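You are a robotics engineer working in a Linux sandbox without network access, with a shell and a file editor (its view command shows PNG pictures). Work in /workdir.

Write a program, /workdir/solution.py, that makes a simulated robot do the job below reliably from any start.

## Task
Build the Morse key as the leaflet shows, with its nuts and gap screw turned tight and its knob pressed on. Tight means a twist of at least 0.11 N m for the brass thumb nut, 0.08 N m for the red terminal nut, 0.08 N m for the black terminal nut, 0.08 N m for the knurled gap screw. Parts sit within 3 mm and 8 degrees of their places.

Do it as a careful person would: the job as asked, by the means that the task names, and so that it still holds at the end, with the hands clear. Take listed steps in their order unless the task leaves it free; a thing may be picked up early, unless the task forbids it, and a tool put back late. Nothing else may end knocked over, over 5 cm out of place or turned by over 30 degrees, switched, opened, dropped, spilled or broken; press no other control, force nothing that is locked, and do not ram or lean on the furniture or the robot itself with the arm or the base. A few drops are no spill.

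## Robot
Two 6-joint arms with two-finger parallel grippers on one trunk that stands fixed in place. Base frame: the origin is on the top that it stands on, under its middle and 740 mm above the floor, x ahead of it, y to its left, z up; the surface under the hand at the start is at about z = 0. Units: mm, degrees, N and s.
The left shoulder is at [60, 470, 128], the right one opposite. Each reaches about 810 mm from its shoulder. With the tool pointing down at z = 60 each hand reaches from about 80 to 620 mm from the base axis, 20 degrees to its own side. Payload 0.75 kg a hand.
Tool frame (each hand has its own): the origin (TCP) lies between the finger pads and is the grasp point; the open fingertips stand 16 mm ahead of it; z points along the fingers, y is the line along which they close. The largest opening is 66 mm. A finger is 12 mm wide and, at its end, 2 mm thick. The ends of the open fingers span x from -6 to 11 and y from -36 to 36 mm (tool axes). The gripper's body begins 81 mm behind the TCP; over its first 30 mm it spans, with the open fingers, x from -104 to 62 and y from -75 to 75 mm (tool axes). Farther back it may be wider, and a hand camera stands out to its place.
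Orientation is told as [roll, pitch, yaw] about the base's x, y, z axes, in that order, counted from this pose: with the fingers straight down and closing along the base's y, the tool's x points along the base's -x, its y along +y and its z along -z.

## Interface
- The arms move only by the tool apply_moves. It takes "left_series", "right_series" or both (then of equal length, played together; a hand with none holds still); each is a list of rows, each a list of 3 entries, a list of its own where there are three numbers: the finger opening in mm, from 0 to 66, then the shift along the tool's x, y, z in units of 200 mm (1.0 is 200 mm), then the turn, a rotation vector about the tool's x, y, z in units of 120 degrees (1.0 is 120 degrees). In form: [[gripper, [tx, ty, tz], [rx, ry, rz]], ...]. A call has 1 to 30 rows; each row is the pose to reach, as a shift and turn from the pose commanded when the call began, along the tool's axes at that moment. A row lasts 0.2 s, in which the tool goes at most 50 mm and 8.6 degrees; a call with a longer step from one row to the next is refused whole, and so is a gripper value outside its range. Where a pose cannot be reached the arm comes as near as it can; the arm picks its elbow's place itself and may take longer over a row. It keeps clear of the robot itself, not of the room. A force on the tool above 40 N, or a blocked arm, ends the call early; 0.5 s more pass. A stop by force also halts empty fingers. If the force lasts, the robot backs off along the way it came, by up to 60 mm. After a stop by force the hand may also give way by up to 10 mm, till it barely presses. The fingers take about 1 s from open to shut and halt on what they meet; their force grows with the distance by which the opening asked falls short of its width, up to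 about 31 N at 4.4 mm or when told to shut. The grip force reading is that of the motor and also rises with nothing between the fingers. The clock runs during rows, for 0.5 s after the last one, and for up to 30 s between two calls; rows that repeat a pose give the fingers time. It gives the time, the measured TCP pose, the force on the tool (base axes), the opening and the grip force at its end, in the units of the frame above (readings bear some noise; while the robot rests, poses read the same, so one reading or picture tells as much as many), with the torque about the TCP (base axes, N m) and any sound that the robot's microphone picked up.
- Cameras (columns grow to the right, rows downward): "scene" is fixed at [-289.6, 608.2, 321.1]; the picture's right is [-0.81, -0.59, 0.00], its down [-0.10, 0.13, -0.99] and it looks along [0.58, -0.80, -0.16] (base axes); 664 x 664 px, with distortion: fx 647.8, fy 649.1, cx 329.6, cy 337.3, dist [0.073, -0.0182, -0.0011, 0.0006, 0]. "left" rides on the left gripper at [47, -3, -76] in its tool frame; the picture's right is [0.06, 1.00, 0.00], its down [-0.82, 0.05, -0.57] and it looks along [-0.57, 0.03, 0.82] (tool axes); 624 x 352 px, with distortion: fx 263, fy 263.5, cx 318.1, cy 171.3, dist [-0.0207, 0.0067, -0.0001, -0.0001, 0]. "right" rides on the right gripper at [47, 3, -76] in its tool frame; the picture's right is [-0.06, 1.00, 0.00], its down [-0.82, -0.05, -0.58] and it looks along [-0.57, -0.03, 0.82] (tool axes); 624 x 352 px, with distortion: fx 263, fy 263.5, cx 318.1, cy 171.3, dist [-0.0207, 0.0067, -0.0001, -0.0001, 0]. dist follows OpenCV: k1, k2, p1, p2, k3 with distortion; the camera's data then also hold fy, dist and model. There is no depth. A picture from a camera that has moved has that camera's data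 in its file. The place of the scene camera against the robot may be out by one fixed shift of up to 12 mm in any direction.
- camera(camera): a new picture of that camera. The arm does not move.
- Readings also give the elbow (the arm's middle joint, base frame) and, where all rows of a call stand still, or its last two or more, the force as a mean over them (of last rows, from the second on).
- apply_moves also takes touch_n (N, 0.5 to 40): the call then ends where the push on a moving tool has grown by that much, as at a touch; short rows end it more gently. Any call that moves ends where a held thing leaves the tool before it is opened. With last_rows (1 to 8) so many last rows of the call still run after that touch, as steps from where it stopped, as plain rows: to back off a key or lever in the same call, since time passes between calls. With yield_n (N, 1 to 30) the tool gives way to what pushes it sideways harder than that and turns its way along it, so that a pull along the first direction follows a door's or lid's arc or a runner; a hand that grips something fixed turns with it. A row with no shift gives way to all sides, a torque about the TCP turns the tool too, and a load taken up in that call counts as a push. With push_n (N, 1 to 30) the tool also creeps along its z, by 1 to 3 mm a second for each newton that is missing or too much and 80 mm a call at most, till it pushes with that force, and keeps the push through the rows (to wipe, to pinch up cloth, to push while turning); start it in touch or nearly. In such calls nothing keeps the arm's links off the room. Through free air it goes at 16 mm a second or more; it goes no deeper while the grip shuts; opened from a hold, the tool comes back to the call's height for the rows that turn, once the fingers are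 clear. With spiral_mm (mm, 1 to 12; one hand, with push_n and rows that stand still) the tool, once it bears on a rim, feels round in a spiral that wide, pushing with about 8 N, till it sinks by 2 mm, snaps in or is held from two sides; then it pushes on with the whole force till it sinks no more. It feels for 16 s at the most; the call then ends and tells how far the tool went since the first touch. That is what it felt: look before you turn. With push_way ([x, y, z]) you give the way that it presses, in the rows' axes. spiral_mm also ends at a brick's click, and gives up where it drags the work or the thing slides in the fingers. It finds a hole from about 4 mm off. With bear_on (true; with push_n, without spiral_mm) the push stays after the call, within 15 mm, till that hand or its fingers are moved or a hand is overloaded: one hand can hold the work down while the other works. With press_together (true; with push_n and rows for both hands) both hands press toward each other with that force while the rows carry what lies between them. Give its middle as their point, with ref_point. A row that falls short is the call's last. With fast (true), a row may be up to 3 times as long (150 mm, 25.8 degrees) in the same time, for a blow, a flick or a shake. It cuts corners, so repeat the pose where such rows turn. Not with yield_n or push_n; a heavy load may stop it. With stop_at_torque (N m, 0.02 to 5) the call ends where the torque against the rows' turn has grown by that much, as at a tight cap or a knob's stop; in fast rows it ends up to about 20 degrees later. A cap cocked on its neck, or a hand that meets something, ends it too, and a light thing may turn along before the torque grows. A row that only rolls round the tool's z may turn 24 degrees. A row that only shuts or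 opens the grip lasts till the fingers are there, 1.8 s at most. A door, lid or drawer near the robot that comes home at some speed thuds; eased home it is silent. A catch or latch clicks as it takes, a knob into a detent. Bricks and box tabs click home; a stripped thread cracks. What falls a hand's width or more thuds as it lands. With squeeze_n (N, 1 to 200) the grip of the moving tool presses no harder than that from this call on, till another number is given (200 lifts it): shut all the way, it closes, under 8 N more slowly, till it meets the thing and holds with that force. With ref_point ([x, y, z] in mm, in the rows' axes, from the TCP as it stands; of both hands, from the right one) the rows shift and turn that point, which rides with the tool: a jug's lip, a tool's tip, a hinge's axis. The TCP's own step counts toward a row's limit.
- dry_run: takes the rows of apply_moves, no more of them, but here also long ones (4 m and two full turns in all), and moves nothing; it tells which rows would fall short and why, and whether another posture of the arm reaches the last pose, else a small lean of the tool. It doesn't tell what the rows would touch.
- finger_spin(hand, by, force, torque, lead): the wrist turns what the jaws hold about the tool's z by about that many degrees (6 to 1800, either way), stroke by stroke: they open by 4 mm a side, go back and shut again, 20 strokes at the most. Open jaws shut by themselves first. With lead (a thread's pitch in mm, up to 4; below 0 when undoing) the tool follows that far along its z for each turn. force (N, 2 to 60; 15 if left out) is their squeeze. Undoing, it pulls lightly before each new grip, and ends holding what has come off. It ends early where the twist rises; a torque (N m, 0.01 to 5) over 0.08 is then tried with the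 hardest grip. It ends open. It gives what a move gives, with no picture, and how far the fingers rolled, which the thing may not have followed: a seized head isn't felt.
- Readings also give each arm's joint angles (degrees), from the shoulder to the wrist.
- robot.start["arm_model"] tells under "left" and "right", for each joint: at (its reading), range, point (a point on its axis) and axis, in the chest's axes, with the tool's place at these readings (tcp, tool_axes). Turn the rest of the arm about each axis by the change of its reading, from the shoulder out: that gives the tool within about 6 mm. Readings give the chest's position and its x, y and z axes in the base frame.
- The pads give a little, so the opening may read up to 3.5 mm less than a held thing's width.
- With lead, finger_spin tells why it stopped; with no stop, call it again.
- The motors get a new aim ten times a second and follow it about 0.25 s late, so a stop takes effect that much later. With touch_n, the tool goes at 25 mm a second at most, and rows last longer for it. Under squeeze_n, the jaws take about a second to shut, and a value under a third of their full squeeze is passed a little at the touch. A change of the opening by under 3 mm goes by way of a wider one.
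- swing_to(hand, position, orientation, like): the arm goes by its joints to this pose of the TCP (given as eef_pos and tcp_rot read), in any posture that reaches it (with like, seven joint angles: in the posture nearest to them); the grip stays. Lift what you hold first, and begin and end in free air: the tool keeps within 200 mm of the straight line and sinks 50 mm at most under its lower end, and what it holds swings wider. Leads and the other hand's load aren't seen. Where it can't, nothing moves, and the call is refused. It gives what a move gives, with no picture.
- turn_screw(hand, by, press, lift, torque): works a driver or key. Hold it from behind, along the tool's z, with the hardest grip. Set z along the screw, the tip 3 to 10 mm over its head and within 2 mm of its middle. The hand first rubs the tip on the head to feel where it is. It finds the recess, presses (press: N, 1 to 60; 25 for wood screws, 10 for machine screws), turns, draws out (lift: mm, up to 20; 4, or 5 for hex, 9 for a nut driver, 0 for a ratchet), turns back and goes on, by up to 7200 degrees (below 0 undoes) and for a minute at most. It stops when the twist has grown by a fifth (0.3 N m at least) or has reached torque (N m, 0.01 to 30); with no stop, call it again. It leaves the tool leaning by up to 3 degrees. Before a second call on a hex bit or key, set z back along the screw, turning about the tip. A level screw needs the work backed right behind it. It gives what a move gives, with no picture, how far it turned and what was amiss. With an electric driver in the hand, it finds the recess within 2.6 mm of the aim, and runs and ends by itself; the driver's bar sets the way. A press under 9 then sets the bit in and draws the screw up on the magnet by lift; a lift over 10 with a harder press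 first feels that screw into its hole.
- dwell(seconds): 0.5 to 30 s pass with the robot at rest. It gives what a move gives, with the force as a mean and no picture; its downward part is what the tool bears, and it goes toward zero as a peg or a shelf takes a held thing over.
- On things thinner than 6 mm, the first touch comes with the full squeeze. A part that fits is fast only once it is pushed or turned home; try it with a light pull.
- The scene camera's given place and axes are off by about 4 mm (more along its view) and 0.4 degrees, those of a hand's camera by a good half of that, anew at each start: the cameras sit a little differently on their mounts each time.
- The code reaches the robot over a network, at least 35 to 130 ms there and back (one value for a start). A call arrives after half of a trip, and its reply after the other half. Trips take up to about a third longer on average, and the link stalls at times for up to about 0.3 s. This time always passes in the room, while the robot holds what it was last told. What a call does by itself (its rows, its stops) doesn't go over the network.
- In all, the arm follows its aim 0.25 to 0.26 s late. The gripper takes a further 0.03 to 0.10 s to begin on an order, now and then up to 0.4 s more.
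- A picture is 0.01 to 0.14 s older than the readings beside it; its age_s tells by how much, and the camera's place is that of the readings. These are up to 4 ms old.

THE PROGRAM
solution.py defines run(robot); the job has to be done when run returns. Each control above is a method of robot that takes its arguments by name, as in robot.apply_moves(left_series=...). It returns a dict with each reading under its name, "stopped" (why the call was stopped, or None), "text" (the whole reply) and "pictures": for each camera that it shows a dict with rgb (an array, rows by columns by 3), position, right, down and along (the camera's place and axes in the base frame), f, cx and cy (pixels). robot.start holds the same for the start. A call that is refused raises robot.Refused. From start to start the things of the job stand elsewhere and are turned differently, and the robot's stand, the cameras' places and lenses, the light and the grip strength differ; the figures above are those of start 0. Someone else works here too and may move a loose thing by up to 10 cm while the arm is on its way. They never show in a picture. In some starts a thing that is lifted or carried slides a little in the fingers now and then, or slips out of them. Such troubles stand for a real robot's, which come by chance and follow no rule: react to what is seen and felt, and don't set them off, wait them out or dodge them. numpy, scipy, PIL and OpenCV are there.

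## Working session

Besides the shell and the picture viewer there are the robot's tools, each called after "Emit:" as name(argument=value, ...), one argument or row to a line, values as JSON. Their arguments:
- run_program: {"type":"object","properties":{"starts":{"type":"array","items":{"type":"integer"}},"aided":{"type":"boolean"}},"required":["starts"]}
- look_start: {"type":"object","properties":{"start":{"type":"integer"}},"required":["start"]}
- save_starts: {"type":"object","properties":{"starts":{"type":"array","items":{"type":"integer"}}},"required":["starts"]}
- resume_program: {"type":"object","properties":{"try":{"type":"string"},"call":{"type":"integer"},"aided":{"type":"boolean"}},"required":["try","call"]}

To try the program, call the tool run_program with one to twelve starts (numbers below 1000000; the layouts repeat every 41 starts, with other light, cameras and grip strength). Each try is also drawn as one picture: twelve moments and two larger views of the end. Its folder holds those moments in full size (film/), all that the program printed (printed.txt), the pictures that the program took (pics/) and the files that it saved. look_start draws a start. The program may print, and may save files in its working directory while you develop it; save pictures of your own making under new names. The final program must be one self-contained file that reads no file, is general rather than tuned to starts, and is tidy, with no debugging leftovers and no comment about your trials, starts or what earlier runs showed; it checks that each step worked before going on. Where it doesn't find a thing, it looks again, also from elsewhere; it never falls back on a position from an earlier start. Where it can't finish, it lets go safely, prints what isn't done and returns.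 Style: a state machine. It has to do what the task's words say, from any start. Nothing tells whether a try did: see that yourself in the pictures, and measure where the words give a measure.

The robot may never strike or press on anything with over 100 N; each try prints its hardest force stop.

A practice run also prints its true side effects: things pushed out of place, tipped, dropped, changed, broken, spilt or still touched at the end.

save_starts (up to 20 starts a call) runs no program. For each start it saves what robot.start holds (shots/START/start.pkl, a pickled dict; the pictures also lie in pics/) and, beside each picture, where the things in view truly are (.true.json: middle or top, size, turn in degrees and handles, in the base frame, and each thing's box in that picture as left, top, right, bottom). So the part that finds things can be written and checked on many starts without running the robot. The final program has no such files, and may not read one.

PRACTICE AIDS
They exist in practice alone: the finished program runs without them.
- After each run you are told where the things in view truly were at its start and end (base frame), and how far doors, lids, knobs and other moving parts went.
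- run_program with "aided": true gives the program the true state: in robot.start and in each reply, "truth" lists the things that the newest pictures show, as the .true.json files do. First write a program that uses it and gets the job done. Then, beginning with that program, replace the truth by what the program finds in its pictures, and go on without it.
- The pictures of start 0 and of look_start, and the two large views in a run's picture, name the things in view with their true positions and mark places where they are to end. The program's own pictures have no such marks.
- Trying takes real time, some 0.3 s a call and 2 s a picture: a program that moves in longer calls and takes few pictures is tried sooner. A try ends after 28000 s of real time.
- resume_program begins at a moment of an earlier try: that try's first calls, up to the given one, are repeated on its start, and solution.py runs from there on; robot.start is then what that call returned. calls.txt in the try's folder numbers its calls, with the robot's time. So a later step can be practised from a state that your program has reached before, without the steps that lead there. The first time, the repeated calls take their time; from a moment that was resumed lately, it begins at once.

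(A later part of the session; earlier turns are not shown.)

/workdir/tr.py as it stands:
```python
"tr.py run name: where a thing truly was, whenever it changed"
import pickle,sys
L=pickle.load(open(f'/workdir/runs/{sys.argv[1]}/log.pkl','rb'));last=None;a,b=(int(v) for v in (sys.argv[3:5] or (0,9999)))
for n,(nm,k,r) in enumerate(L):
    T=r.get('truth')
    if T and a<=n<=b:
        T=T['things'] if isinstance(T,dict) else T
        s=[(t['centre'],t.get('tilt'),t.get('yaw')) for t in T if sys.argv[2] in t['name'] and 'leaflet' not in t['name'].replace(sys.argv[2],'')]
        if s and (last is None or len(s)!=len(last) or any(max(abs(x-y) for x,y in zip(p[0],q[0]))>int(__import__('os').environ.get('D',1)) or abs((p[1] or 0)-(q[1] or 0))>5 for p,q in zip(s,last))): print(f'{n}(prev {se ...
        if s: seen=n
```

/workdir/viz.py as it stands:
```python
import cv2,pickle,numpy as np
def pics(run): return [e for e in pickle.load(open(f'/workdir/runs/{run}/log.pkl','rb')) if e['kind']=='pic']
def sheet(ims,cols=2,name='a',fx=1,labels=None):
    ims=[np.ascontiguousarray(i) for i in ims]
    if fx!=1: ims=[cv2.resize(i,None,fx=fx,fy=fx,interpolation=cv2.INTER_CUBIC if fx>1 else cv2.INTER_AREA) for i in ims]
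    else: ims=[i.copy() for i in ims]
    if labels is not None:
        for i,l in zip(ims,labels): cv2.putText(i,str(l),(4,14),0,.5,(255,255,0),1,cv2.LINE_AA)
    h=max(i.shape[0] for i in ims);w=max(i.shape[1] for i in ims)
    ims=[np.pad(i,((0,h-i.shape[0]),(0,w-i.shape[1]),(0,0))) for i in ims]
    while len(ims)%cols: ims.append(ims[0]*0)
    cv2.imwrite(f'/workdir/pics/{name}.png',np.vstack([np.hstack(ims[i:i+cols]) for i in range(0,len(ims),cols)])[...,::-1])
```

```bash
cd /workdir; export OMP_NUM_THREADS=1 OPENBLAS_NUM_THREADS=1; python3 t13.py stud | cut -c1-90 | head -70; cat t13.py; python3 tr.py runs/030_start83 stud 2>&1 | head -20 | cut -c1-200
```

```text
100 89 SEE d199 tilt   0 | up s20 q0.71 r0.05 | ly s10 q0.20
100 91 GRA d141 tilt   0 | up s21 q0.67 r0.13 | ly s10 q0.17
100 93 GRA d118 tilt   0 | up s26 q0.66 r0.14 | ly s10 q0.15
100 112 SEE d197 tilt   0 | up s19 q0.68 r0.08 | ly s11 q0.21
100 116 GRA d145 tilt   0 | up s17 q0.54 r0.09 | ly s10 q0.15
100 118 GRA d119 tilt   0 | up s15 q0.44 r0.14 | ly s9 q0.13
100 146 CHE d145 tilt   0 | up s13 q0.62 r0.11 | ly s12 q0.20
108 78 SEE d205 tilt   0 | up s17 q0.68 r0.08 | ly s8 q0.17
108 80 GRA d150 tilt   0 | up s19 q0.64 r0.10 | ly s9 q0.15
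108 82 GRA d128 tilt   0 | up s17 q0.52 r0.12 | ly s9 q0.14
108 100 SEE d202 tilt   0 | up s17 q0.68 r0.05 | ly s9 q0.17
108 103 GRA d141 tilt   0 | up s11 q0.39 r0.11 | ly s6 q0.12
108 105 GRA d119 tilt   0 | up s21 q0.52 r0.17 | ly s10 q0.14
108 133 CHE d147 tilt   0 | up s13 q0.62 r0.09 | ly s11 q0.19
119 79 SEE d206 tilt   0 | up s18 q0.71 r0.10 | ly s9 q0.19
119 81 GRA d165 tilt   0 | up s22 q0.62 r0.13 | ly s11 q0.16
119 86 SEE d214 tilt   0 | up s18 q0.64 r0.08 | ly s13 q0.23
119 88 GRA d153 tilt   0 | up s18 q0.66 r0.12 | ly s9 q0.16
119 90 GRA d130 tilt   0 | up s19 q0.59 r0.16 | ly s10 q0.15
119 112 SEE d206 tilt   0 | up s18 q0.71 r0.07 | ly s10 q0.19
119 115 GRA d147 tilt   0 | up s26 q0.71 r0.15 | ly s10 q0.16
119 117 GRA d124 tilt   0 | up s28 q0.65 r0.25 | ly s10 q0.14
119 142 CHE d151 tilt   0 | up s12 q0.63 r0.10 | ly s13 q0.21
83 80 SEE d215 tilt 180 | up s6 q0.36 r0.01 | ly s9 q0.18
83 83 GRA d145 tilt 180 | up s10 q0.40 r0.02 | ly s8 q0.13
83 85 GRA d122 tilt 180 | up s2 q0.27 r0.04 | ly s8 q0.12
83 118 CHE d150 tilt 180 | up s5 q0.43 r0.01 | ly s12 q0.18
84 279 SEE d209 tilt   0 | up s15 q0.58 r0.05 | ly s10 q0.20
84 282 GRA d146 tilt   0 | up s21 q0.76 r0.11 | ly s11 q0.17
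84 284 GRA d121 tilt   0 | up s12 q0.44 r0.29 | ly s15 q0.18
84 335 SEE d202 tilt   0 | up s18 q0.63 r0.10 | ly s13 q0.21
84 338 GRA d145 tilt   0 | up s23 q0.68 r0.07 | ly s9 q0.15
84 340 GRA d122 tilt   0 | up s21 q0.55 r0.14 | ly s8 q0.12
84 365 CHE d148 tilt   0 | up s14 q0.69 r0.17 | ly s12 q0.18
92 85 SEE d201 tilt   0 | up s17 q0.66 r0.04 | ly s8 q0.17
92 87 GRA d147 tilt   0 | up s21 q0.61 r0.06 | ly s2 q0.08
92 90 SEE d209 tilt   0 | up s15 q0.58 r0.06 | ly s11 q0.22
92 92 GRA d147 tilt   0 | up s21 q0.62 r0.09 | ly s8 q0.14
92 94 GRA d126 tilt   0 | up s22 q0.57 r0.10 | ly s7 q0.12
92 113 SEE d200 tilt   0 | up s17 q0.67 r0.04 | ly s10 q0.19
92 116 GRA d146 tilt   0 | up s25 q0.70 r0.09 | ly s10 q0.16
92 118 GRA d123 tilt   0 | up s21 q0.55 r0.16 | ly s9 q0.13
92 143 CHE d148 tilt   0 | up s18 q0.77 r0.08 | ly s11 q0.17
95 152 SEE d228 tilt  90 | up s5 q0.31 r0.03 | ly s13 q0.26
95 154 GRA d150 tilt  90 | up s0 q0.31 r0.32 | ly s19 q0.25
95 156 GRA d124 tilt  90 | up s-0 q0.22 r0.14 | ly s19 q0.22
95 179 SEE d210 tilt  90 | up s2 q0.22 r0.17 | ly s9 q0.18
95 182 GRA d145 tilt  90 | up s6 q0.28 r0.21 | ly s10 q0.16
95 184 GRA d122 tilt  90 | up s4 q0.24 r0.15 | ly s13 q0.15
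95 203 SEE d206 tilt  90 | up s5 q0.31 r0.06 | ly s8 q0.16
95 206 GRA d152 tilt  90 | up s3 q0.28 r0.16 | ly s12 q0.18
95 208 GRA d127 tilt  90 | up s2 q0.24 r0.18 | ly s10 q0.14
95 239 CHE d152 tilt  92 | up s6 q0.42 r0.17 | ly s17 q0.24
98 87 SEE d209 tilt   0 | up s17 q0.70 r0.07 | ly s9 q0.19
98 89 GRA d142 tilt   0 | up s7 q0.30 r0.17 | ly s6 q0.11
98 91 GRA d119 tilt   0 | up s8 q0.32 r0.23 | ly s9 q0.13
98 118 CHE d151 tilt   0 | up s11 q0.58 r0.11 | ly s13 q0.18
from cs import *
import viz,sys
K=getattr(lib,sys.argv[1]);ims=[];lab=[]
for c in cases():
    if STEPS[c['step']].kind is not K or c['held']: continue
    v=view_of(c);t=true_of(c,K,c['hand'][:3,3])
    if t is None or norm((t[0]-c['hand'][:3,3])[:2])>70: continue
    if c['fits'] and norm(centre(K,c['fits'][0][2])-t[0])<8: t=(t[0]*[0,0,1]+centre(K,c['fits'][0][2])*[1,1,0],*t[1:])
    fl=t[0][2]-6.5;R=[]
    for tilt in(0,90):
        fits=[]
        for yaw in(range(0,360,30) if tilt else [0]):
            at=pose(axes=turn([0,0,yaw])@turn([0,tilt,0]));at=shifted(at,t[0]-centre(K,at))
            fits.append(v.fit(K.shape_at(at),at,spread_of([2,2,1,1,1,12 if tilt else .1]),known_of(c)))
        R.append(max(fits,key=lambda f:f.score))
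    d=norm(t[0]-v.camera[:3,3]);p=Part(K,R[0].place,None)
    print(c['run'][9:],c['n'],c['state'][:3],f'd{d:.0f} tilt {t[1]:3d} | up s{R[0].score:.0f} q{R[0].quality:.2f} r{roughness(v,p):.2f} | ly s{R[1].score:.0f} q{R[1].quality:.2f}')
    if d<135 or c['state']=='CHECK': ims.append(cv2.resize(overlay(v,[],box=[*(v.pixels(t[0])-26),*(v.pixels(t[0])+26)]),(150,150)));lab.append(f"{c['run'][9:]}:{c['n']}")
viz.sheet(ims,8,labels=lab)
Traceback (most recent call last):
  File "/workdir/tr.py", line 3, in <module>
    L=pickle.load(open(f'/workdir/runs/{sys.argv[1]}/log.pkl','rb'));last=None;a,b=(int(v) for v in (sys.argv[3:5] or (0,9999)))
                  ~~~~^^^^^^^^^^^^^^^^^^^^^^^^^^^^^^^^^^^^^^^^^^^^^
FileNotFoundError: [Errno 2] No such file or directory: '/workdir/runs/runs/030_start83/log.pkl'
```

```bash
cd /workdir; ls runs | tail -40 | tr '\n' ' '; cat cs.py; cat lg.sh; cat tr.py
```

```text
021_start15 022_start15 023_start15 024_start15 025_start0 025_start1 026_start13 026_start14 026_start18 026_start26 026_start3 026_start36 026_start37 026_start38 026_start40 026_start6 027_start15 027_start38 028_start15 028_start38 029_start41 029_start42 029_start43 029_start44 029_start51 029_start52 029_start54 029_start57 029_start59 029_start63 029_start67 029_start78 030_start100 030_start108 030_start119 030_start83 030_start84 030_start92 030_start95 030_start98 "helpers for stored cases"
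import pickle,glob,numpy as np
import lib
from lib import *
from devrun import rgb_of
np.set_printoptions(precision=1,suppress=True,linewidth=200)
KN=dict(stud=stud,spring=spring,thumb=thumb_nut,gap=gap_screw,knob=knob,red=red_nut,black=black_nut,disc=disc,lever=lever,bridge=bridge)
def cases(pat='0*'):
    for f in sorted(glob.glob(f'/workdir/runs/{pat}/cases.pkl')): yield from pickle.load(open(f,'rb'))
def view_of(c): return View(Picture(dict(c['shot'],rgb=rgb_of(c['shot'])),c['bal']),c['cam'],[(s,c['tool']) for s in finger_pair(c['gap'])])
def known_of(c): return [(BASE,c['key'])]+[(STEPS[i].kind.shape,c['key']@at) for i,at in c['built']]
def things(c):
    T=c['truth'];return (T['things'] if isinstance(T,dict) else T) or []
def true_of(c,kind,near):
    "true centre in the program's frame, tilt, yaw"
    base=[t for t in things(c) if t['name']=='key base']
    M=c['key']@inv(level_pose((*base[0]['centre'][:2],9),base[0]['yaw']) if base else level_pose((349,-60,9),-90))
    T=[(carry(M,t['centre']),t['tilt'],t['yaw']) for t in things(c) if any(k in t['name'] and K is kind for k,K in KN.items()) and 'morse' not in t['name']]
    return min(T,key=lambda t:norm(t[0]-near)) if T else None
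def centre(kind,at): return carry(at,[0,0,np.ptp(kind.shape.points[:,2])/2])
def overlay(v,items,known=(),box=None,fx=3,pad=25):
    "items: (shape, pose, colour)"
    im=cv2.resize(np.uint8(v.picture.rgb.clip(0,255)),None,fx=fx,fy=fx,interpolation=cv2.INTER_CUBIC);P=[]
    for shape,at,col in items:
        o=Outline(v.picture,shape,inv(v.camera)@at,v.own+v.framed(known),2.0);P.append(o.pixels)
        for x,y in (o.pixels+.5)*fx-.5: cv2.circle(im,(int(round(x)),int(round(y))),0,col,-1)
    P=np.vstack(P) if P else None
    if box is None: box=[*(P.min(0)-pad).clip(0),*(P.max(0)+pad)] if len(P) else [0,0,624,352]
    b=(np.array(box)*fx).astype(int);return im[b[1]:b[3],b[0]:b[2]]
def case(start,n): return [c for c in cases(f'*_start{start}') if c['n']==n][-1]
#!/bin/bash
# lg.sh RUN FROM TO : log lines between two call numbers
awk -v a=$2 -v b=$3 '{ if (match($0,/^ *\[[0-9]+\]/)) { s=substr($0,RSTART,RLENGTH); gsub(/[^0-9]/,"",s); n=s+0 } if (n>=a && n<=b) print }' /workdir/runs/$1/log.txt | grep -v -E "${4:-^$}" | sed -E 's/  +/ /g; s/\[ /[/g; s/\.0([],])/\1/g; s/ d \[[^]]*\]//' | cut -c1-${W:-150} | head -${N:-60}
"tr.py run name: where a thing truly was, whenever it changed"
import pickle,sys
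L=pickle.load(open(f'/workdir/runs/{sys.argv[1]}/log.pkl','rb'));last=None;a,b=(int(v) for v in (sys.argv[3:5] or (0,9999)))
for n,(nm,k,r) in enumerate(L):
    T=r.get('truth')
    if T and a<=n<=b:
        T=T['things'] if isinstance(T,dict) else T
        s=[(t['centre'],t.get('tilt'),t.get('yaw')) for t in T if sys.argv[2] in t['name'] and 'leaflet' not in t['name'].replace(sys.argv[2],'')]
        if s and (last is None or len(s)!=len(last) or any(max(abs(x-y) for x,y in zip(p[0],q[0]))>int(__import__('os').environ.get('D',1)) or abs((p[1] or 0)-(q[1] or 0))>5 for p,q in zip(s,last))): print(f'{n}(prev {seen if last else 0})',str(s).replace('.0',''));last=s
        if s: seen=n
```

```bash
cd /workdir; export OMP_NUM_THREADS=1 OPENBLAS_NUM_THREADS=1; W=170 ./lg.sh 030_start83 78 120 'base q|settle|bear'; echo; W=170 N=70 ./lg.sh 030_start95 150 240 'base q|settle|bear'
```

```text
 [80] identify contact stud s6 c [199.7 0.8 6.4] tilt 0 head 0 true [192, 5, 7] z0 0.0 tilt 180 yaw 95.0
 [80] identify gap screw s2 c [198.4 4.6 16.1] tilt 1 head 0 true [219, -134, 25] z0 9.0 tilt 0 yaw -110.0
[80] t=123 contact stud: GRASP
 plan right yaw 45 lean 0 grip 0 open 29 cost 0.3 joints [74. 34. 79. 1. 67. 27.] 0.5s
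 [83] seen s8 q0.37 c [199.7 2.6 8.3] tilt 0 true [192, 5, 7] z0 0.0 tilt 180 yaw 95.0
 [85] seen s4 q0.27 c [199.7 2.8 8.2] tilt 0 true [192, 5, 7] z0 0.0 tilt 180 yaw 95.0
 [85] seen s5 q0.29 c [199.3 2.6 7.9] tilt 180 true [192, 5, 7] z0 0.0 tilt 180 yaw 95.0
 [94] shut gap 11.8
 [95] seen s-7 q0.11 c [199.9 3.6 7.7] tilt 0 true [192, 5, 7] z0 0.0 tilt 180 yaw 95.0
 [95] seen s-3 q0.15 c [200.2 3.8 7.9] tilt 4 true [192, 5, 7] z0 0.0 tilt 180 yaw 95.0
[96] t=145 contact stud: INSERT
 [98] seen s8 q0.38 c [358. -118.8 67.3] tilt 1 key [54.7 2. 51.8] true [351, -115, 66] z0 60.0 tilt 180 yaw 139.0
 [98] seen s10 q0.40 c [358. -118.3 66.5] tilt 2 key [54. 2.1 51. ] true [351, -115, 66] z0 60.0 tilt 180 yaw 139.0
 [101] seen s8 q0.38 c [356.2 -120.5 51.1] tilt 1 key [56.4 0.3 35.6] true [350, -117, 51] z0 44.0 tilt 180 yaw 139.0
 [101] seen s9 q0.39 c [356.2 -120.1 50.5] tilt 2 key [55.8 0.3 35. ] true [350, -117, 51] z0 44.0 tilt 180 yaw 139.0
 stir 1.5 h 24.4 P5 lead 6 tilt 1.0
 stir 2.3 h 22.1 P-2 lead 3 tilt 0.7
 push -2 z 51.0 P-2 lead -1 tilt 0.8
[117] t=170 contact stud: CHECK
 [118] seen s8 q0.51 c [356.1 -119.1 36.1] tilt 2 key [55.5 -0.3 20.6] true [349, -116, 38] z0 31.0 tilt 180 yaw 140.0
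 [118] seen s13 q0.73 c [356.1 -117.9 32.1] tilt 4 key [54.3 -0.6 16.6] true [349, -116, 38] z0 31.0 tilt 180 yaw 140.0
[118] t=170 contact stud: NEXT
contact stud: done
[118] t=170 lever: SEEK
 [120] identify lever s92 c [491.3 -69.8 32.1] tilt 1 head -91 true [484, -64, 32] z0 19.0 tilt 0 yaw -90.0
[120] t=174 lever: GRASP
 plan right yaw -91 lean 6 grip 6 open 29 cost 0.7 joints [41. 52. 45. 5. 80. 130.] 0.1s

[150] t=224 contact stud: CHART
 sightings {'contact s': [(0.47, 538, -76), (0.36, 218, -116)], 'lever': [(0.65, 480, -64), (0.44, 558, -176)], 'bridge': [(0.85, 416, 126), (0.46, 650, 158)], 'brass thu
[150] t=224 contact stud: SEEK
 [152] identify contact stud s9 c [544.5 -70.9 6.1] tilt 90 head 28 true [548, -70, 6] z0 -2.0 tilt 90 yaw -62.0
 [152] identify gap screw s2 c [555.1 -72.9 8.3] tilt 90 head -176 true [446, -319, 25] z0 9.0 tilt 0 yaw 7.0
[152] t=240 contact stud: GRASP
 plan right yaw -152 lean 18 grip 108 open 29 cost 4.6 joints [41. 49. 54. -4. 57. -164.] 0.5s
 [154] seen s19 q0.24 c [544.8 -70. 5.4] tilt 90 true [548, -70, 6] z0 -2.0 tilt 90 yaw -62.0
 [156] seen s19 q0.22 c [544.9 -70.1 5.2] tilt 90 true [548, -70, 6] z0 -2.0 tilt 90 yaw -62.0
 [164] shut gap 11.8
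 [165] seen s16 q0.22 c [544.7 -69.7 5.6] tilt 91 true [548, -70, 6] z0 -2.0 tilt 90 yaw -64.0
 [165] seen s20 q0.26 c [544.5 -69.8 5.6] tilt 94 true [548, -70, 6] z0 -2.0 tilt 90 yaw -64.0
[166] t=260 contact stud: SET_DOWN
 set down at [262. 8. 15.5] tilt 90 lean 22 cost 1.0 [69. 26. 96. -5. 34. -167.]
 push -2 z 26.5 P0 lead 1 tilt 0.5
[175] t=272 contact stud: SEEK
 [179] identify contact stud s7 c [266.8 13.8 15.4] tilt 90 head 60 true [269, 14, 15] z0 7.0 tilt 90 yaw -30.0
 [179] identify gap screw s1 c [271.3 23.8 17.5] tilt 90 head -121 true [446, -319, 25] z0 9.0 tilt 0 yaw 7.0
[179] t=283 contact stud: GRASP
 plan right yaw 60 lean 12 grip 102 open 29 cost 0.3 joints [68. 32. 82. -2. 51. 10.] 0.4s
 [182] seen s11 q0.16 c [266.6 13.7 15.1] tilt 90 true [269, 14, 15] z0 7.0 tilt 90 yaw -30.0
 [184] seen s13 q0.17 c [266.4 13.8 15.1] tilt 90 true [269, 14, 15] z0 7.0 tilt 90 yaw -30.0
 [188] shut gap 11.7
 [189] seen s6 q0.12 c [266.7 13.6 15.1] tilt 89 true [271, 13, 15] z0 7.0 tilt 90 yaw -30.0
 [189] seen s15 q0.22 c [267.2 13.9 15.4] tilt 84 true [271, 13, 15] z0 7.0 tilt 90 yaw -30.0
[190] t=302 contact stud: SET_DOWN
 set down at [258. 18. 15.5] tilt 90 lean 6 cost 3.4 [70. 39. 69. -6. 67. 74.]
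 push -2 z 28.1 P-1 lead 1 tilt 0.6
[200] t=314 contact stud: SEEK
 [203] identify contact stud s5 c [262.9 19.4 15.5] tilt 0 head 0 true [267, 18, 15] z0 7.0 tilt 90 yaw -90.0
 [203] identify gap screw s-0 c [261.4 25.3 24.7] tilt 180 head 54 true [446, -319, 25] z0 9.0 tilt 0 yaw 7.0
[203] t=321 contact stud: GRASP
 plan right yaw -60 lean 6 grip 6 open 29 cost 0.5 joints [65. 37. 72. 5. 65. 125.] 0.5s
 [206] seen s3 q0.28 c [262.8 19. 15.2] tilt 0 true [267, 18, 15] z0 7.0 tilt 90 yaw -90.0
 [208] seen s1 q0.24 c [262.8 18.9 15. ] tilt 0 true [267, 18, 15] z0 7.0 tilt 90 yaw -90.0
 [208] seen s-0 q0.21 c [262.7 19.2 14.5] tilt 180 true [267, 18, 15] z0 7.0 tilt 90 yaw -90.0
 [214] shut gap 14.2
 [215] seen s-4 q0.16 c [261.7 17.7 15. ] tilt 1 true [266, 17, 15] z0 7.0 tilt 90 yaw -89.0
 [215] seen s-3 q0.17 c [262.2 17.1 13.3] tilt 1 true [266, 17, 15] z0 7.0 tilt 90 yaw -89.0
[216] t=341 contact stud: INSERT
 [219] seen s-6 q0.11 c [345.5 -113.9 67.6] tilt 0 key [53.8 0.3 52.1] true [349, -113, 68] z0 59.0 tilt 91 yaw 90.0
 [219] seen s-6 q0.12 c [345.1 -113.3 66.6] tilt 1 key [53.2 -0.1 51.1] true [349, -113, 68] z0 59.0 tilt 91 yaw 90.0
 [223] seen s-4 q0.15 c [344.6 -116.9 50.2] tilt 1 key [56.8 -0.5 34.7] true [348, -116, 50] z0 41.0 tilt 91 yaw 90.0
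 [223] seen s-1 q0.18 c [344.3 -116.4 48.7] tilt 2 key [56.5 -0.8 33.2] true [348, -116, 50] z0 41.0 tilt 91 yaw 90.0
 push -2 z 52.4 P-3 lead 1 tilt 0.4
[238] t=364 contact stud: CHECK
 [239] seen s6 q0.45 c [345.3 -117.2 37.8] tilt 1 key [56.9 -0.5 22.3] true [348, -116, 39] z0 31.0 tilt 92 yaw 89.0
 [239] seen s7 q0.44 c [345.2 -117.5 38.5] tilt 3 key [57.2 -0.9 23. ] true [348, -116, 39] z0 31.0 tilt 92 yaw 89.0
[239] t=364 contact stud: NEXT
contact stud: done
[239] t=364 lever: SEEK
```

```bash
cd /workdir; cat src/30_sight.py src/28_palette.py | cut -c1-170
```

```text
# ------------------------------------------------------------------ seeing

class Picture:
    """One picture of a hand camera. Points are in the camera's frame: right, down, along."""

    def __init__(self, shot, balance=(1.0, 1.0, 1.0)):
        self.rgb = cv2.GaussianBlur(shot["rgb"].astype(np.float32), (0, 0), 0.6) * np.float32(balance)
        self.focus = np.array([shot["f"], shot.get("fy", shot["f"])])
        self.centre = np.array([shot["cx"], shot["cy"]])
        self.dist = np.array(shot.get("dist", np.zeros(5)), float)
        self.size = np.array(self.rgb.shape[1::-1])

    @cached_property
    def shows(self):
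        """For each pixel and stuff, from 0 to 1: the chance that it shows that stuff."""
        like = np.exp(likeness(self.rgb))
        like[..., BLACK] += like[..., FINGER]
        like[..., FINGER] = like[..., BLACK]
        return np.float16(like / (like[..., :FINGER].sum(axis=2, keepdims=True) + 0.3))

    @cached_property
    def contrast(self):
        """For each pixel: how much brighter, redder and yellower it is than the colours around it."""
        around = cv2.medianBlur(np.uint8(self.rgb.clip(0, 255)), 41).astype(np.float32)
        return np.float16(tone(self.rgb) - tone(around))

    @cached_property
    def odd(self):
        """For each pixel, from 0 to 1: how much a dull colour differs from the colours around it."""
        differs = np.linalg.norm(np.float32(self.contrast[..., 1:]), axis=2)
        return np.clip(differs / 0.018 - 0.3, 0, 1) * (1 - self.shows[..., [BRASS, RED, WOOD, GREEN]].sum(axis=2))

    @cached_property
    def glare(self):
        """For each pixel, from 0 to 1: how much it outshines the colours around it, as polished metal can."""
        return np.clip(self.contrast[..., 0] / 0.1 - 0.6, 0, 1) * (self.rgb.min(axis=2) > 150)

    @cached_property
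    def bluish(self):
        """For each pixel, from 0 to 1: how surely it lies on a bluish thing, or within a ring of it."""
        bluer = np.clip(-self.contrast[..., 2] / 0.03 - 0.4, 0, 1) * np.clip(0.8 - tone(self.rgb)[..., 2] / 0.025, 0, 1)
        return cv2.morphologyEx(bluer, cv2.MORPH_CLOSE, cv2.getStructuringElement(cv2.MORPH_ELLIPSE, (11, 11)))

    def distort(self, flat):
        k1, k2, p1, p2, k3 = self.dist
        x, y = flat[..., 0], flat[..., 1]
        rr = np.minimum(x * x + y * y, 4.0)
        gain = 1 + rr * (k1 + rr * (k2 + rr * k3))
        return np.stack([x * gain + 2 * p1 * x * y + p2 * (rr + 2 * x * x),
                         y * gain + 2 * p2 * x * y + p1 * (rr + 2 * y * y)], axis=-1)

    def pixels(self, points):
        points = np.asarray(points, float)
        return self.distort(points[..., :2] / np.maximum(points[..., 2:], 1.0)) * self.focus + self.centre

    def rays(self, pixels):
        goal = (np.asarray(pixels, float) - self.centre) / self.focus
        flat = goal.copy()
        for _ in range(3):
            flat += goal - self.distort(flat)
        return np.concatenate([flat, np.ones_like(flat[..., :1])], axis=-1)

    def holds(self, pixels, margin=3):
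        return np.all((pixels >= margin) & (pixels <= self.size - 1 - margin), axis=-1)

    def silhouette(self, bodies, grow=0, without=None):
        """The pixels that these (shape, pose) pairs cover."""
        mask = np.zeros(self.rgb.shape[:2], np.uint8)
        for shape, at in bodies:
            for solid in shape.solids:
                points = carry(at, solid.points)
                if solid is not without and points[:, 2].max() > 20:
                    cv2.fillConvexPoly(mask, cv2.convexHull(np.int32(16 * self.pixels(points).clip(-4000, 4000))), 1, shift=4)
        return cv2.dilate(mask, np.ones((2 * grow + 1, 2 * grow + 1))) > 0

    def sample(self, pixels):
        """Colours at a table of pixel positions."""
        return cv2.remap(self.rgb, pixels.astype(np.float32), None, cv2.INTER_LINEAR, borderMode=cv2.BORDER_REPLICATE)


def tone(rgb):
    """Log brightness, red over green and yellow over blue."""
    total = rgb.sum(axis=-1) + 20.0
    red, green, blue = rgb[..., 0], rgb[..., 1], rgb[..., 2]
    return np.stack([np.log(total), (red - green) / total, ((red + green) / 2 - blue) / total], axis=-1)


def likeness(rgb):
    """For each colour, the log likelihood that it shows each stuff (last axis)."""
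    tones = tone(rgb)
    result = np.full(rgb.shape[:-1] + (MIRROR + 1,), 0.02, np.float32)
    for stuff, share, middle, spread in PALETTE:
        distance = np.square((tones - np.float32(middle)) / np.float32(spread)).sum(axis=-1)
        result[..., stuff] += share / np.prod(spread) / 15.7 * (1 + distance / 8) ** -5.5
    return np.log(result)


def cast(rays, bodies):
    """For rays from the camera: the depth and number of the first piece that each meets among (shape, pose) pairs."""
    normals = np.vstack([s.planes[:, :3] @ at[:3, :3].T for s, at in bodies])
    offsets = np.concatenate([s.planes[:, 3] - s.planes[:, :3] @ at[:3, :3].T @ at[:3, 3] for s, at in bodies])
    counts = np.concatenate([s.counts for s, _ in bodies])
    firsts = np.cumsum(counts) - counts
    slope = rays.astype(np.float32) @ normals.T.astype(np.float32)
    slope[slope == 0] = 1e-9
    depth = -offsets.astype(np.float32) / slope
    enter = np.maximum.reduceat(np.where(slope < 0, depth, 0), firsts, axis=1)
    leave = np.minimum.reduceat(np.where(slope > 0, depth, 1e9), firsts, axis=1)
    enter[enter >= leave] = 1e9
    piece = enter.argmin(axis=1)
    return enter[np.arange(len(rays)), piece], piece


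class Outline:
    """Points along the visible edges of a shape, with their outward normals and the stuffs on both sides."""

    def __init__(self, picture, shape, at, others, step=3.0):
        corners = carry(at, shape.points)
        spots = picture.pixels(corners)
        first, last = shape.ends.T
        facing = np.einsum("esk,ek->es", shape.sides, inv(at)[:3, 3] - shape.points[first]) > 0
        rim = facing[:, 0] != facing[:, 1]
        edges = np.flatnonzero((rim | (facing[:, 0] & shape.sharp)) & (np.maximum(corners[first, 2], corners[last, 2]) > 30))
        span = np.minimum(np.linalg.norm(spots[first[edges]] - spots[last[edges]], axis=1), 900)
        counts = np.ceil(span / step).astype(int) * (span > 0.3)
        edge = np.repeat(edges, counts)
        share = (np.arange(len(edge)) - np.repeat(np.cumsum(counts) - counts, counts) + 0.5) / np.repeat(counts, counts)
        weight = np.repeat(span / np.maximum(counts, 1), counts) / step
        way = corners[last[edge]] - corners[first[edge]]
        seen = corners[first[edge]] + share[:, None] * way
        pixels = picture.pixels(seen)
        keep = picture.holds(pixels) & (seen[:, 2] > 30)
        edge, share, weight, way, seen, pixels = (v[keep] for v in (edge, share, weight, way, seen, pixels))
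        normal = unit(picture.pixels(seen + 0.1 * unit(way)) - pixels)[:, ::-1] * [1, -1]
        inward = picture.pixels(seen + 0.1 * unit(carry(at, shape.middles)[shape.owner[edge]] - seen)) - pixels
        normal *= -np.sign(np.sum(normal * inward, axis=1, keepdims=True))
        bodies = [(shape, at)] + list(others)
        stuffs = np.concatenate([s.stuff for s, _ in bodies])
        depth, piece = cast(picture.rays(np.vstack([pixels - 0.7 * normal, pixels + 2.0 * normal])), bodies)
        stuff = np.where(depth < 1e8, stuffs[piece], -1).reshape(2, -1)
        depth, piece = depth.reshape(2, -1), piece.reshape(2, -1)
        slack = 1.5 + 0.025 * seen[:, 2]
        keep = (piece[0] == shape.owner[edge]) & (depth[1] > seen[:, 2] - slack)
        keep &= ~rim[edge] | (stuff[0] != stuff[1]) | (depth[1] > seen[:, 2] + 2 * slack)
        self.points = carry(inv(at), seen[keep])
        self.edge, self.share, self.weight = edge[keep], share[keep], weight[keep]
        self.pixels, self.normal = pixels[keep], normal[keep]
        self.inner, self.outer = stuff[0, keep], np.where(stuff[1] == MIRROR, -1, stuff[1])[keep]
        self.faint = (self.inner == self.outer) | np.isin(self.inner, (HOLE, MIRROR)) | ((self.inner == BLACK) & (self.outer == FINGER))

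    def __len__(self):
        return len(self.points)

    def search(self, picture, reach):
        """Move along each normal to the edge that fits best; gives its distance (pixels) and how good it is."""
        steps = np.arange(-reach - 3, reach + 4)
        strip = picture.sample(self.pixels[:, None] + steps[None, :, None] * self.normal[:, None])
        rows = np.arange(len(self))
        change = np.linalg.norm(strip[:, 2:] - strip[:, :-2], axis=2)
        level = np.sqrt(np.linalg.norm(strip[:, 2:] + strip[:, :-2], axis=2) + 30)
        middle, before, after = change[:, 2:-2], change[:, 1:-3], change[:, 3:-1]
        strength = (change / level)[:, 2:-2]
        like = likeness(strip)
        inner = like[rows, :, self.inner]
        rivals = np.where(np.arange(MIRROR + 1) == self.inner[:, None, None], -9, like)[:, :, :FINGER].max(axis=2)
        outer = np.where((self.outer >= 0)[:, None], like[rows, :, self.outer], rivals)
        vote = np.tanh((inner - outer) / 3)
        inside, outside = (vote[:, :-6] + vote[:, 1:-5]) / 2, (vote[:, 5:-1] + vote[:, 6:]) / 2
        match = np.clip((inside - outside) / 1.5, 0.0, 1.0)
        own = np.tanh(np.clip(inner - like.max(axis=2) + 4, 0, 4) / 2)
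        own[self.inner == MIRROR] = 0.8
        match = np.where(self.faint[:, None], 0.5 * own[:, 5:-1], match)
        worth = strength ** 2 / (strength ** 2 + 0.5) * match * ((middle >= before) & (middle > after))
        best = np.argmax(worth * np.exp(-0.5 * (steps[3:-3] / (0.7 * reach)) ** 2), axis=1)
        low, top, high = before[rows, best], middle[rows, best], after[rows, best]
        fine = np.clip((high - low) / (2 * np.maximum(2 * top - low - high, 1e-3)), -0.5, 0.5)
        return steps[3:-3][best] + fine, worth[rows, best]

# The colours of each stuff, once the board is balanced to BOARD_COLOUR: share, middle tone and spread of the tone.
BOARD_COLOUR = np.array([84.0, 110.0, 90.0])
PALETTE = [
    (GREEN, 0.8, (5.65, -0.084, 0.023), (0.22, 0.009, 0.006)),
    (GREEN, 0.2, (5.15, -0.080, 0.025), (0.25, 0.012, 0.008)),
    (TABLE, 0.7, (6.22, 0.018, 0.049), (0.20, 0.005, 0.006)),
    (TABLE, 0.3, (5.75, 0.020, 0.057), (0.25, 0.006, 0.008)),
    (BLACK, 0.25, (4.45, -0.045, 0.028), (0.28, 0.034, 0.016)),
    (BLACK, 0.45, (4.88, 0.010, 0.020), (0.20, 0.010, 0.010)),
    (BLACK, 0.3, (5.25, 0.005, 0.007), (0.30, 0.006, 0.006)),
    (BRASS, 0.6, (5.35, 0.076, 0.259), (0.60, 0.041, 0.042)),
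    (BRASS, 0.1, (6.45, 0.040, 0.200), (0.12, 0.035, 0.045)),
    (BRASS, 0.3, (5.70, 0.107, 0.266), (0.30, 0.012, 0.018)),
    (RED, 0.65, (5.42, 0.379, 0.226), (0.35, 0.045, 0.028)),
    (RED, 0.35, (5.85, 0.214, 0.122), (0.30, 0.050, 0.030)),
    (STEEL, 0.7, (5.85, 0.004, 0.019), (0.27, 0.006, 0.008)),
    (STEEL, 0.3, (6.44, 0.001, 0.005), (0.20, 0.005, 0.009)),
    (BLUE, 0.5, (4.79, -0.074, -0.067), (0.35, 0.024, 0.036)),
    (BLUE, 0.5, (5.32, -0.059, -0.070), (0.28, 0.016, 0.022)),
    (WOOD, 1.0, (5.70, 0.072, 0.150), (0.35, 0.014, 0.018)),
    (FINGER, 1.0, (4.72, 0.002, 0.031), (0.30, 0.014, 0.013)),
    (HOLE, 1.0, (4.5, 0.02, 0.1), (0.6, 0.1, 0.15)),
]
```

```bash
cd /workdir; sed -n 1,100p src/40_chain.py; cat ed.py; cat cases.py | head -40
```

```text
# ------------------------------------------------------------------ kinematics

class Chain:
    """The nominal kinematics of one arm: waist, shoulder, elbow, forearm roll, wrist pitch, wrist roll."""

    JOINTS = [0, 1, 3, 4, 5, 6]
    FLANGE = turn([0, 90, 0])
    RECLINE = -33.0     # leaning back farther would swing the elbow out over the table's edge

    def __init__(self, start, side):
        model = start["arm_model"][side]
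        points, angles = np.array(model["point"])[self.JOINTS], np.array(model["at"])[self.JOINTS]
        self.shoulder = points[1] + start["chest position"]
        ahead = np.cross(model["axis"][1], UP)
        ahead *= np.sign(ahead @ (points[4] - points[1]))
        self.upper = turn([0, -angles[1], 0]) @ [(points[2] - points[1]) @ ahead, 0, points[2, 2] - points[1, 2]]
        self.forearm = norm(points[4] - points[2])
        self.length = norm(model["tcp"] - points[4])
        self.limits = np.array(model["range"], float)[self.JOINTS]
        self.limits[1, 0] = self.RECLINE

    def forward(self, angles):
        """The elbow, the wrist, the direction of each joint's axis, and the tool's pose."""
        waist = turn([0, 0, angles[0]])
        elbow = self.shoulder + waist @ turn([0, angles[1], 0]) @ self.upper
        forearm = waist @ turn([0, angles[1] + angles[2] - 90, 0])
        wrist = elbow + self.forearm * forearm[:, 0]
        bent = forearm @ turn([angles[3], 0, 0]) @ turn([0, angles[4], 0])
        tool = pose(wrist + self.length * bent[:, 0], bent @ turn([angles[5], 0, 0]) @ self.FLANGE)
        return elbow, wrist, np.array([UP, waist[:, 1], waist[:, 1], forearm[:, 0], bent[:, 1], bent[:, 0]]), tool

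    def tool(self, angles):
        return self.forward(angles)[3]

    def solve(self, tool):
        """The joint angles for a tool pose, with the elbow up; for one too far away, those of the stretched arm."""
        way = tool[:3, 3] - self.length * tool[:3, 2] - self.shoulder
        upper, span = norm(self.upper), min(norm(way), norm(self.upper) + self.forearm)
        rise = heading([norm(way[:2]), way[2]])
        lift, sink = (np.degrees(np.arccos(np.clip((a * a + span * span - b * b) / (2 * a * span), -1, 1)))
                      for a, b in ((upper, self.forearm), (self.forearm, upper)))
        shoulder = heading(self.upper[::2]) - rise - lift
        bent = (turn([0, 0, heading(way)]) @ turn([0, sink - rise, 0])).T @ tool[:3, :3] @ self.FLANGE.T
        return np.array([heading(way), shoulder, sink - rise + 90 - shoulder, heading([-bent[2, 0], bent[1, 0]]),
                         np.degrees(np.arccos(np.clip(bent[0, 0], -1, 1))), heading([bent[0, 2], bent[0, 1]])])

    def room(self, angles):
        """How many degrees the joints are from their stops and the elbow from being straight."""
        return min((angles - self.limits[:, 0]).min(), (self.limits[:, 1] - angles).min(), angles[2] - 20, angles[4] - 10)

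    def slopes(self, angles):
        """The change of the tool's pose for one degree of each joint."""
        elbow, wrist, ways, tool = self.forward(angles)
        levers = tool[:3, 3] - np.array([self.shoulder, self.shoulder, elbow, wrist, wrist, wrist])
        return np.hstack([np.radians(np.cross(ways, levers)), ways]).T

    def loads(self, angles):
        """Roughly the torque of the arm's own weight on each joint (N m)."""
        elbow, wrist, ways, tool = self.forward(angles)
        pivots = np.array([self.shoulder, self.shoulder, elbow, wrist, wrist, wrist])
        weights = [((self.shoulder + elbow) / 2, 7.8, 2), ((elbow + wrist) / 2, 6.9, 3), (wrist + 70 * tool[:3, 2], 7.4, 5)]
        return sum(np.sum(ways * np.cross(place - pivots, -UP * weight / 1000), axis=1) * (np.arange(6) < bearers)
                   for place, weight, bearers in weights)

    def line(self, start, end, stride, twist=8.0):
        """Joint angles that take the tool straight in the arm's plane while waist and wrist roll turn evenly."""
        first, last = (self.tool(angles * [0, 1, 1, 1, 1, 0]) for angles in (start, end))
        count = 1
        while True:
            steps = []
            for share in np.arange(1, count + 1) / count:
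                blend = first + share * (last - first)
                angles = self.solve(pose(blend[:3, 3], swing(first[:3, 2], unit(blend[:3, 2])) @ first[:3, :3]))
                steps.append(angles * [1, 1, 1, 1, 1, 0] + (start + share * (end - start)) * [1, 0, 0, 0, 0, 1])
            tools = [self.tool(angles) for angles in [start] + steps]
            changes = [offset(a, b) for a, b in zip(tools, tools[1:])]
            excess = max(max(norm(change[:3]) / stride, norm(change[3:]) / twist) for change in changes)
            if excess <= 1 or count > 150:
                return steps
            count = int(count * min(excess, 8)) + 1

    def wobble(self, angles):
        """How much a stretched arm magnifies small errors of its aim: 0 with the elbow at a right angle."""
        return np.tan(np.radians(np.clip(90 + heading(self.upper[::-2]) - angles[2], 0, 85))) ** 2


class Calibration:
    """A Kalman filter over both arms' true kinematics, their cameras' mounts and the place of the key's base."""

    ZEROS, STAND, SAG, MOUNT, LOCAL = slice(0, 6), slice(6, 9), slice(9, 15), slice(15, 21), slice(21, 27)
    LOCAL_SIGMAS = np.array([0.5, 0.5, 0.5, 0.15, 0.15, 0.15])
    ARM_SIGMAS = np.concatenate([[0.7, 1.0, 1.0, 3.0, 3.0, 3.0], [3.0, 3.0, 3.0], [0.001, 0.2, 0.2, 0.5, 0.5, 0.001],
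                                 [1.5, 1.5, 1.5, 0.25, 0.25, 0.25], LOCAL_SIGMAS])
    SLOTS = {"left": np.arange(27), "right": 27 + np.arange(27)}
    KEY = 54 + np.arange(6)

    def __init__(self, chains, mounts):
        self.chains, self.mounts = chains, mounts
import glob
def sub(old,new,n=1):
    hits=[f for f in sorted(glob.glob('/workdir/src/*.py'))+['/workdir/dv.py'] if old in open(f).read()]
    assert len(hits)==1,(hits,old[:70]);t=open(hits[0]).read();assert n is None or t.count(old)==n,(t.count(old),old[:70]);open(hits[0],'w').write(t.replace(old,new))
def func(file,name,new,indent='    '):
    "replace a whole def (with decorators kept) by new text"
    f=glob.glob(f'/workdir/src/{file}*.py')[0];L=open(f).read().split('\n');a=[i for i,l in enumerate(L) if l.startswith(f'{indent}def {name}(')];assert len(a)==1,(name,a);a=a[0];b=a+1
    while b<len(L) and (not L[b].strip() or L[b].startswith(indent+' ')): b+=1
    while not L[b-1].strip(): b-=1
    if not new.strip(): b+=1
    L[a:b]=new.strip('\n').split('\n') if new.strip() else [];open(f,'w').write('\n'.join(L))
"replay runs with the code that made them; store every look as a case"
import sys,pickle,io,contextlib,os,glob
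import lib
from lib import *
from devrun import load_log,Replay,U
U.persistent_load=lambda s,i: s.robot if i=='robot' else STEPS[i[1]] if i[0]=='step' else getattr(lib,i[1])
def restore(run,n,R):
    u=U(open(f'/workdir/runs/{run}/ck_{n}.pkl','rb'));u.robot=R;b,st=u.load();b.refused=R.Refused;R.n=n;return b,st
def make(run):
    L=load_log(run);R=Replay(L);C={};st=[None];B=[None]
    old=Part.seen
    def seen(s,view,known):
        p=old(s,view,known);b=B[0]
        arm=b.rig.arm;shot=L[R.n][2]['pictures'][arm.side]
        c=C.setdefault(R.n,dict(n=R.n,run=run,state=st[0].name,shot=shot,bal=arm.balance,cam=view.camera,gap=arm.gap,tool=view.own[0][1],key=b.rig.key,hand=arm.hand,
            step=STEPS.index(b.step),built=[(STEPS.index(k),at) for k,at in b.rig.built.items()],truth=R.truth,fits=[],held=b.held is not None,fastened=b.fastened))
        if sys._getframe(1).f_code.co_name!='identify': c['fits'].append((s.at,s.doubt,p.at,p.score))
        return p
    Part.seen=seen
    cks=sorted(int(f.split('_')[-1][:-4]) for f in glob.glob(f'runs/{run}/ck_*.pkl'))
    for n,nx in zip(cks,cks[1:]+[len(L)]):
        B[0],st[0]=restore(run,n,R)
        try:
            with contextlib.redirect_stdout(io.StringIO()):
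                while st[0] not in(State.DONE,State.SURVEY,State.TIGHTEN) and R.n<nx: st[0]=B[0].advance(st[0])
        except Replay.End: pass
    Part.seen=old;print(run,len(C));pickle.dump(list(C.values()),open(f'runs/{run}/cases.pkl','wb'))
if __name__=='__main__':
    for r in sys.argv[1:]: make(r)
```

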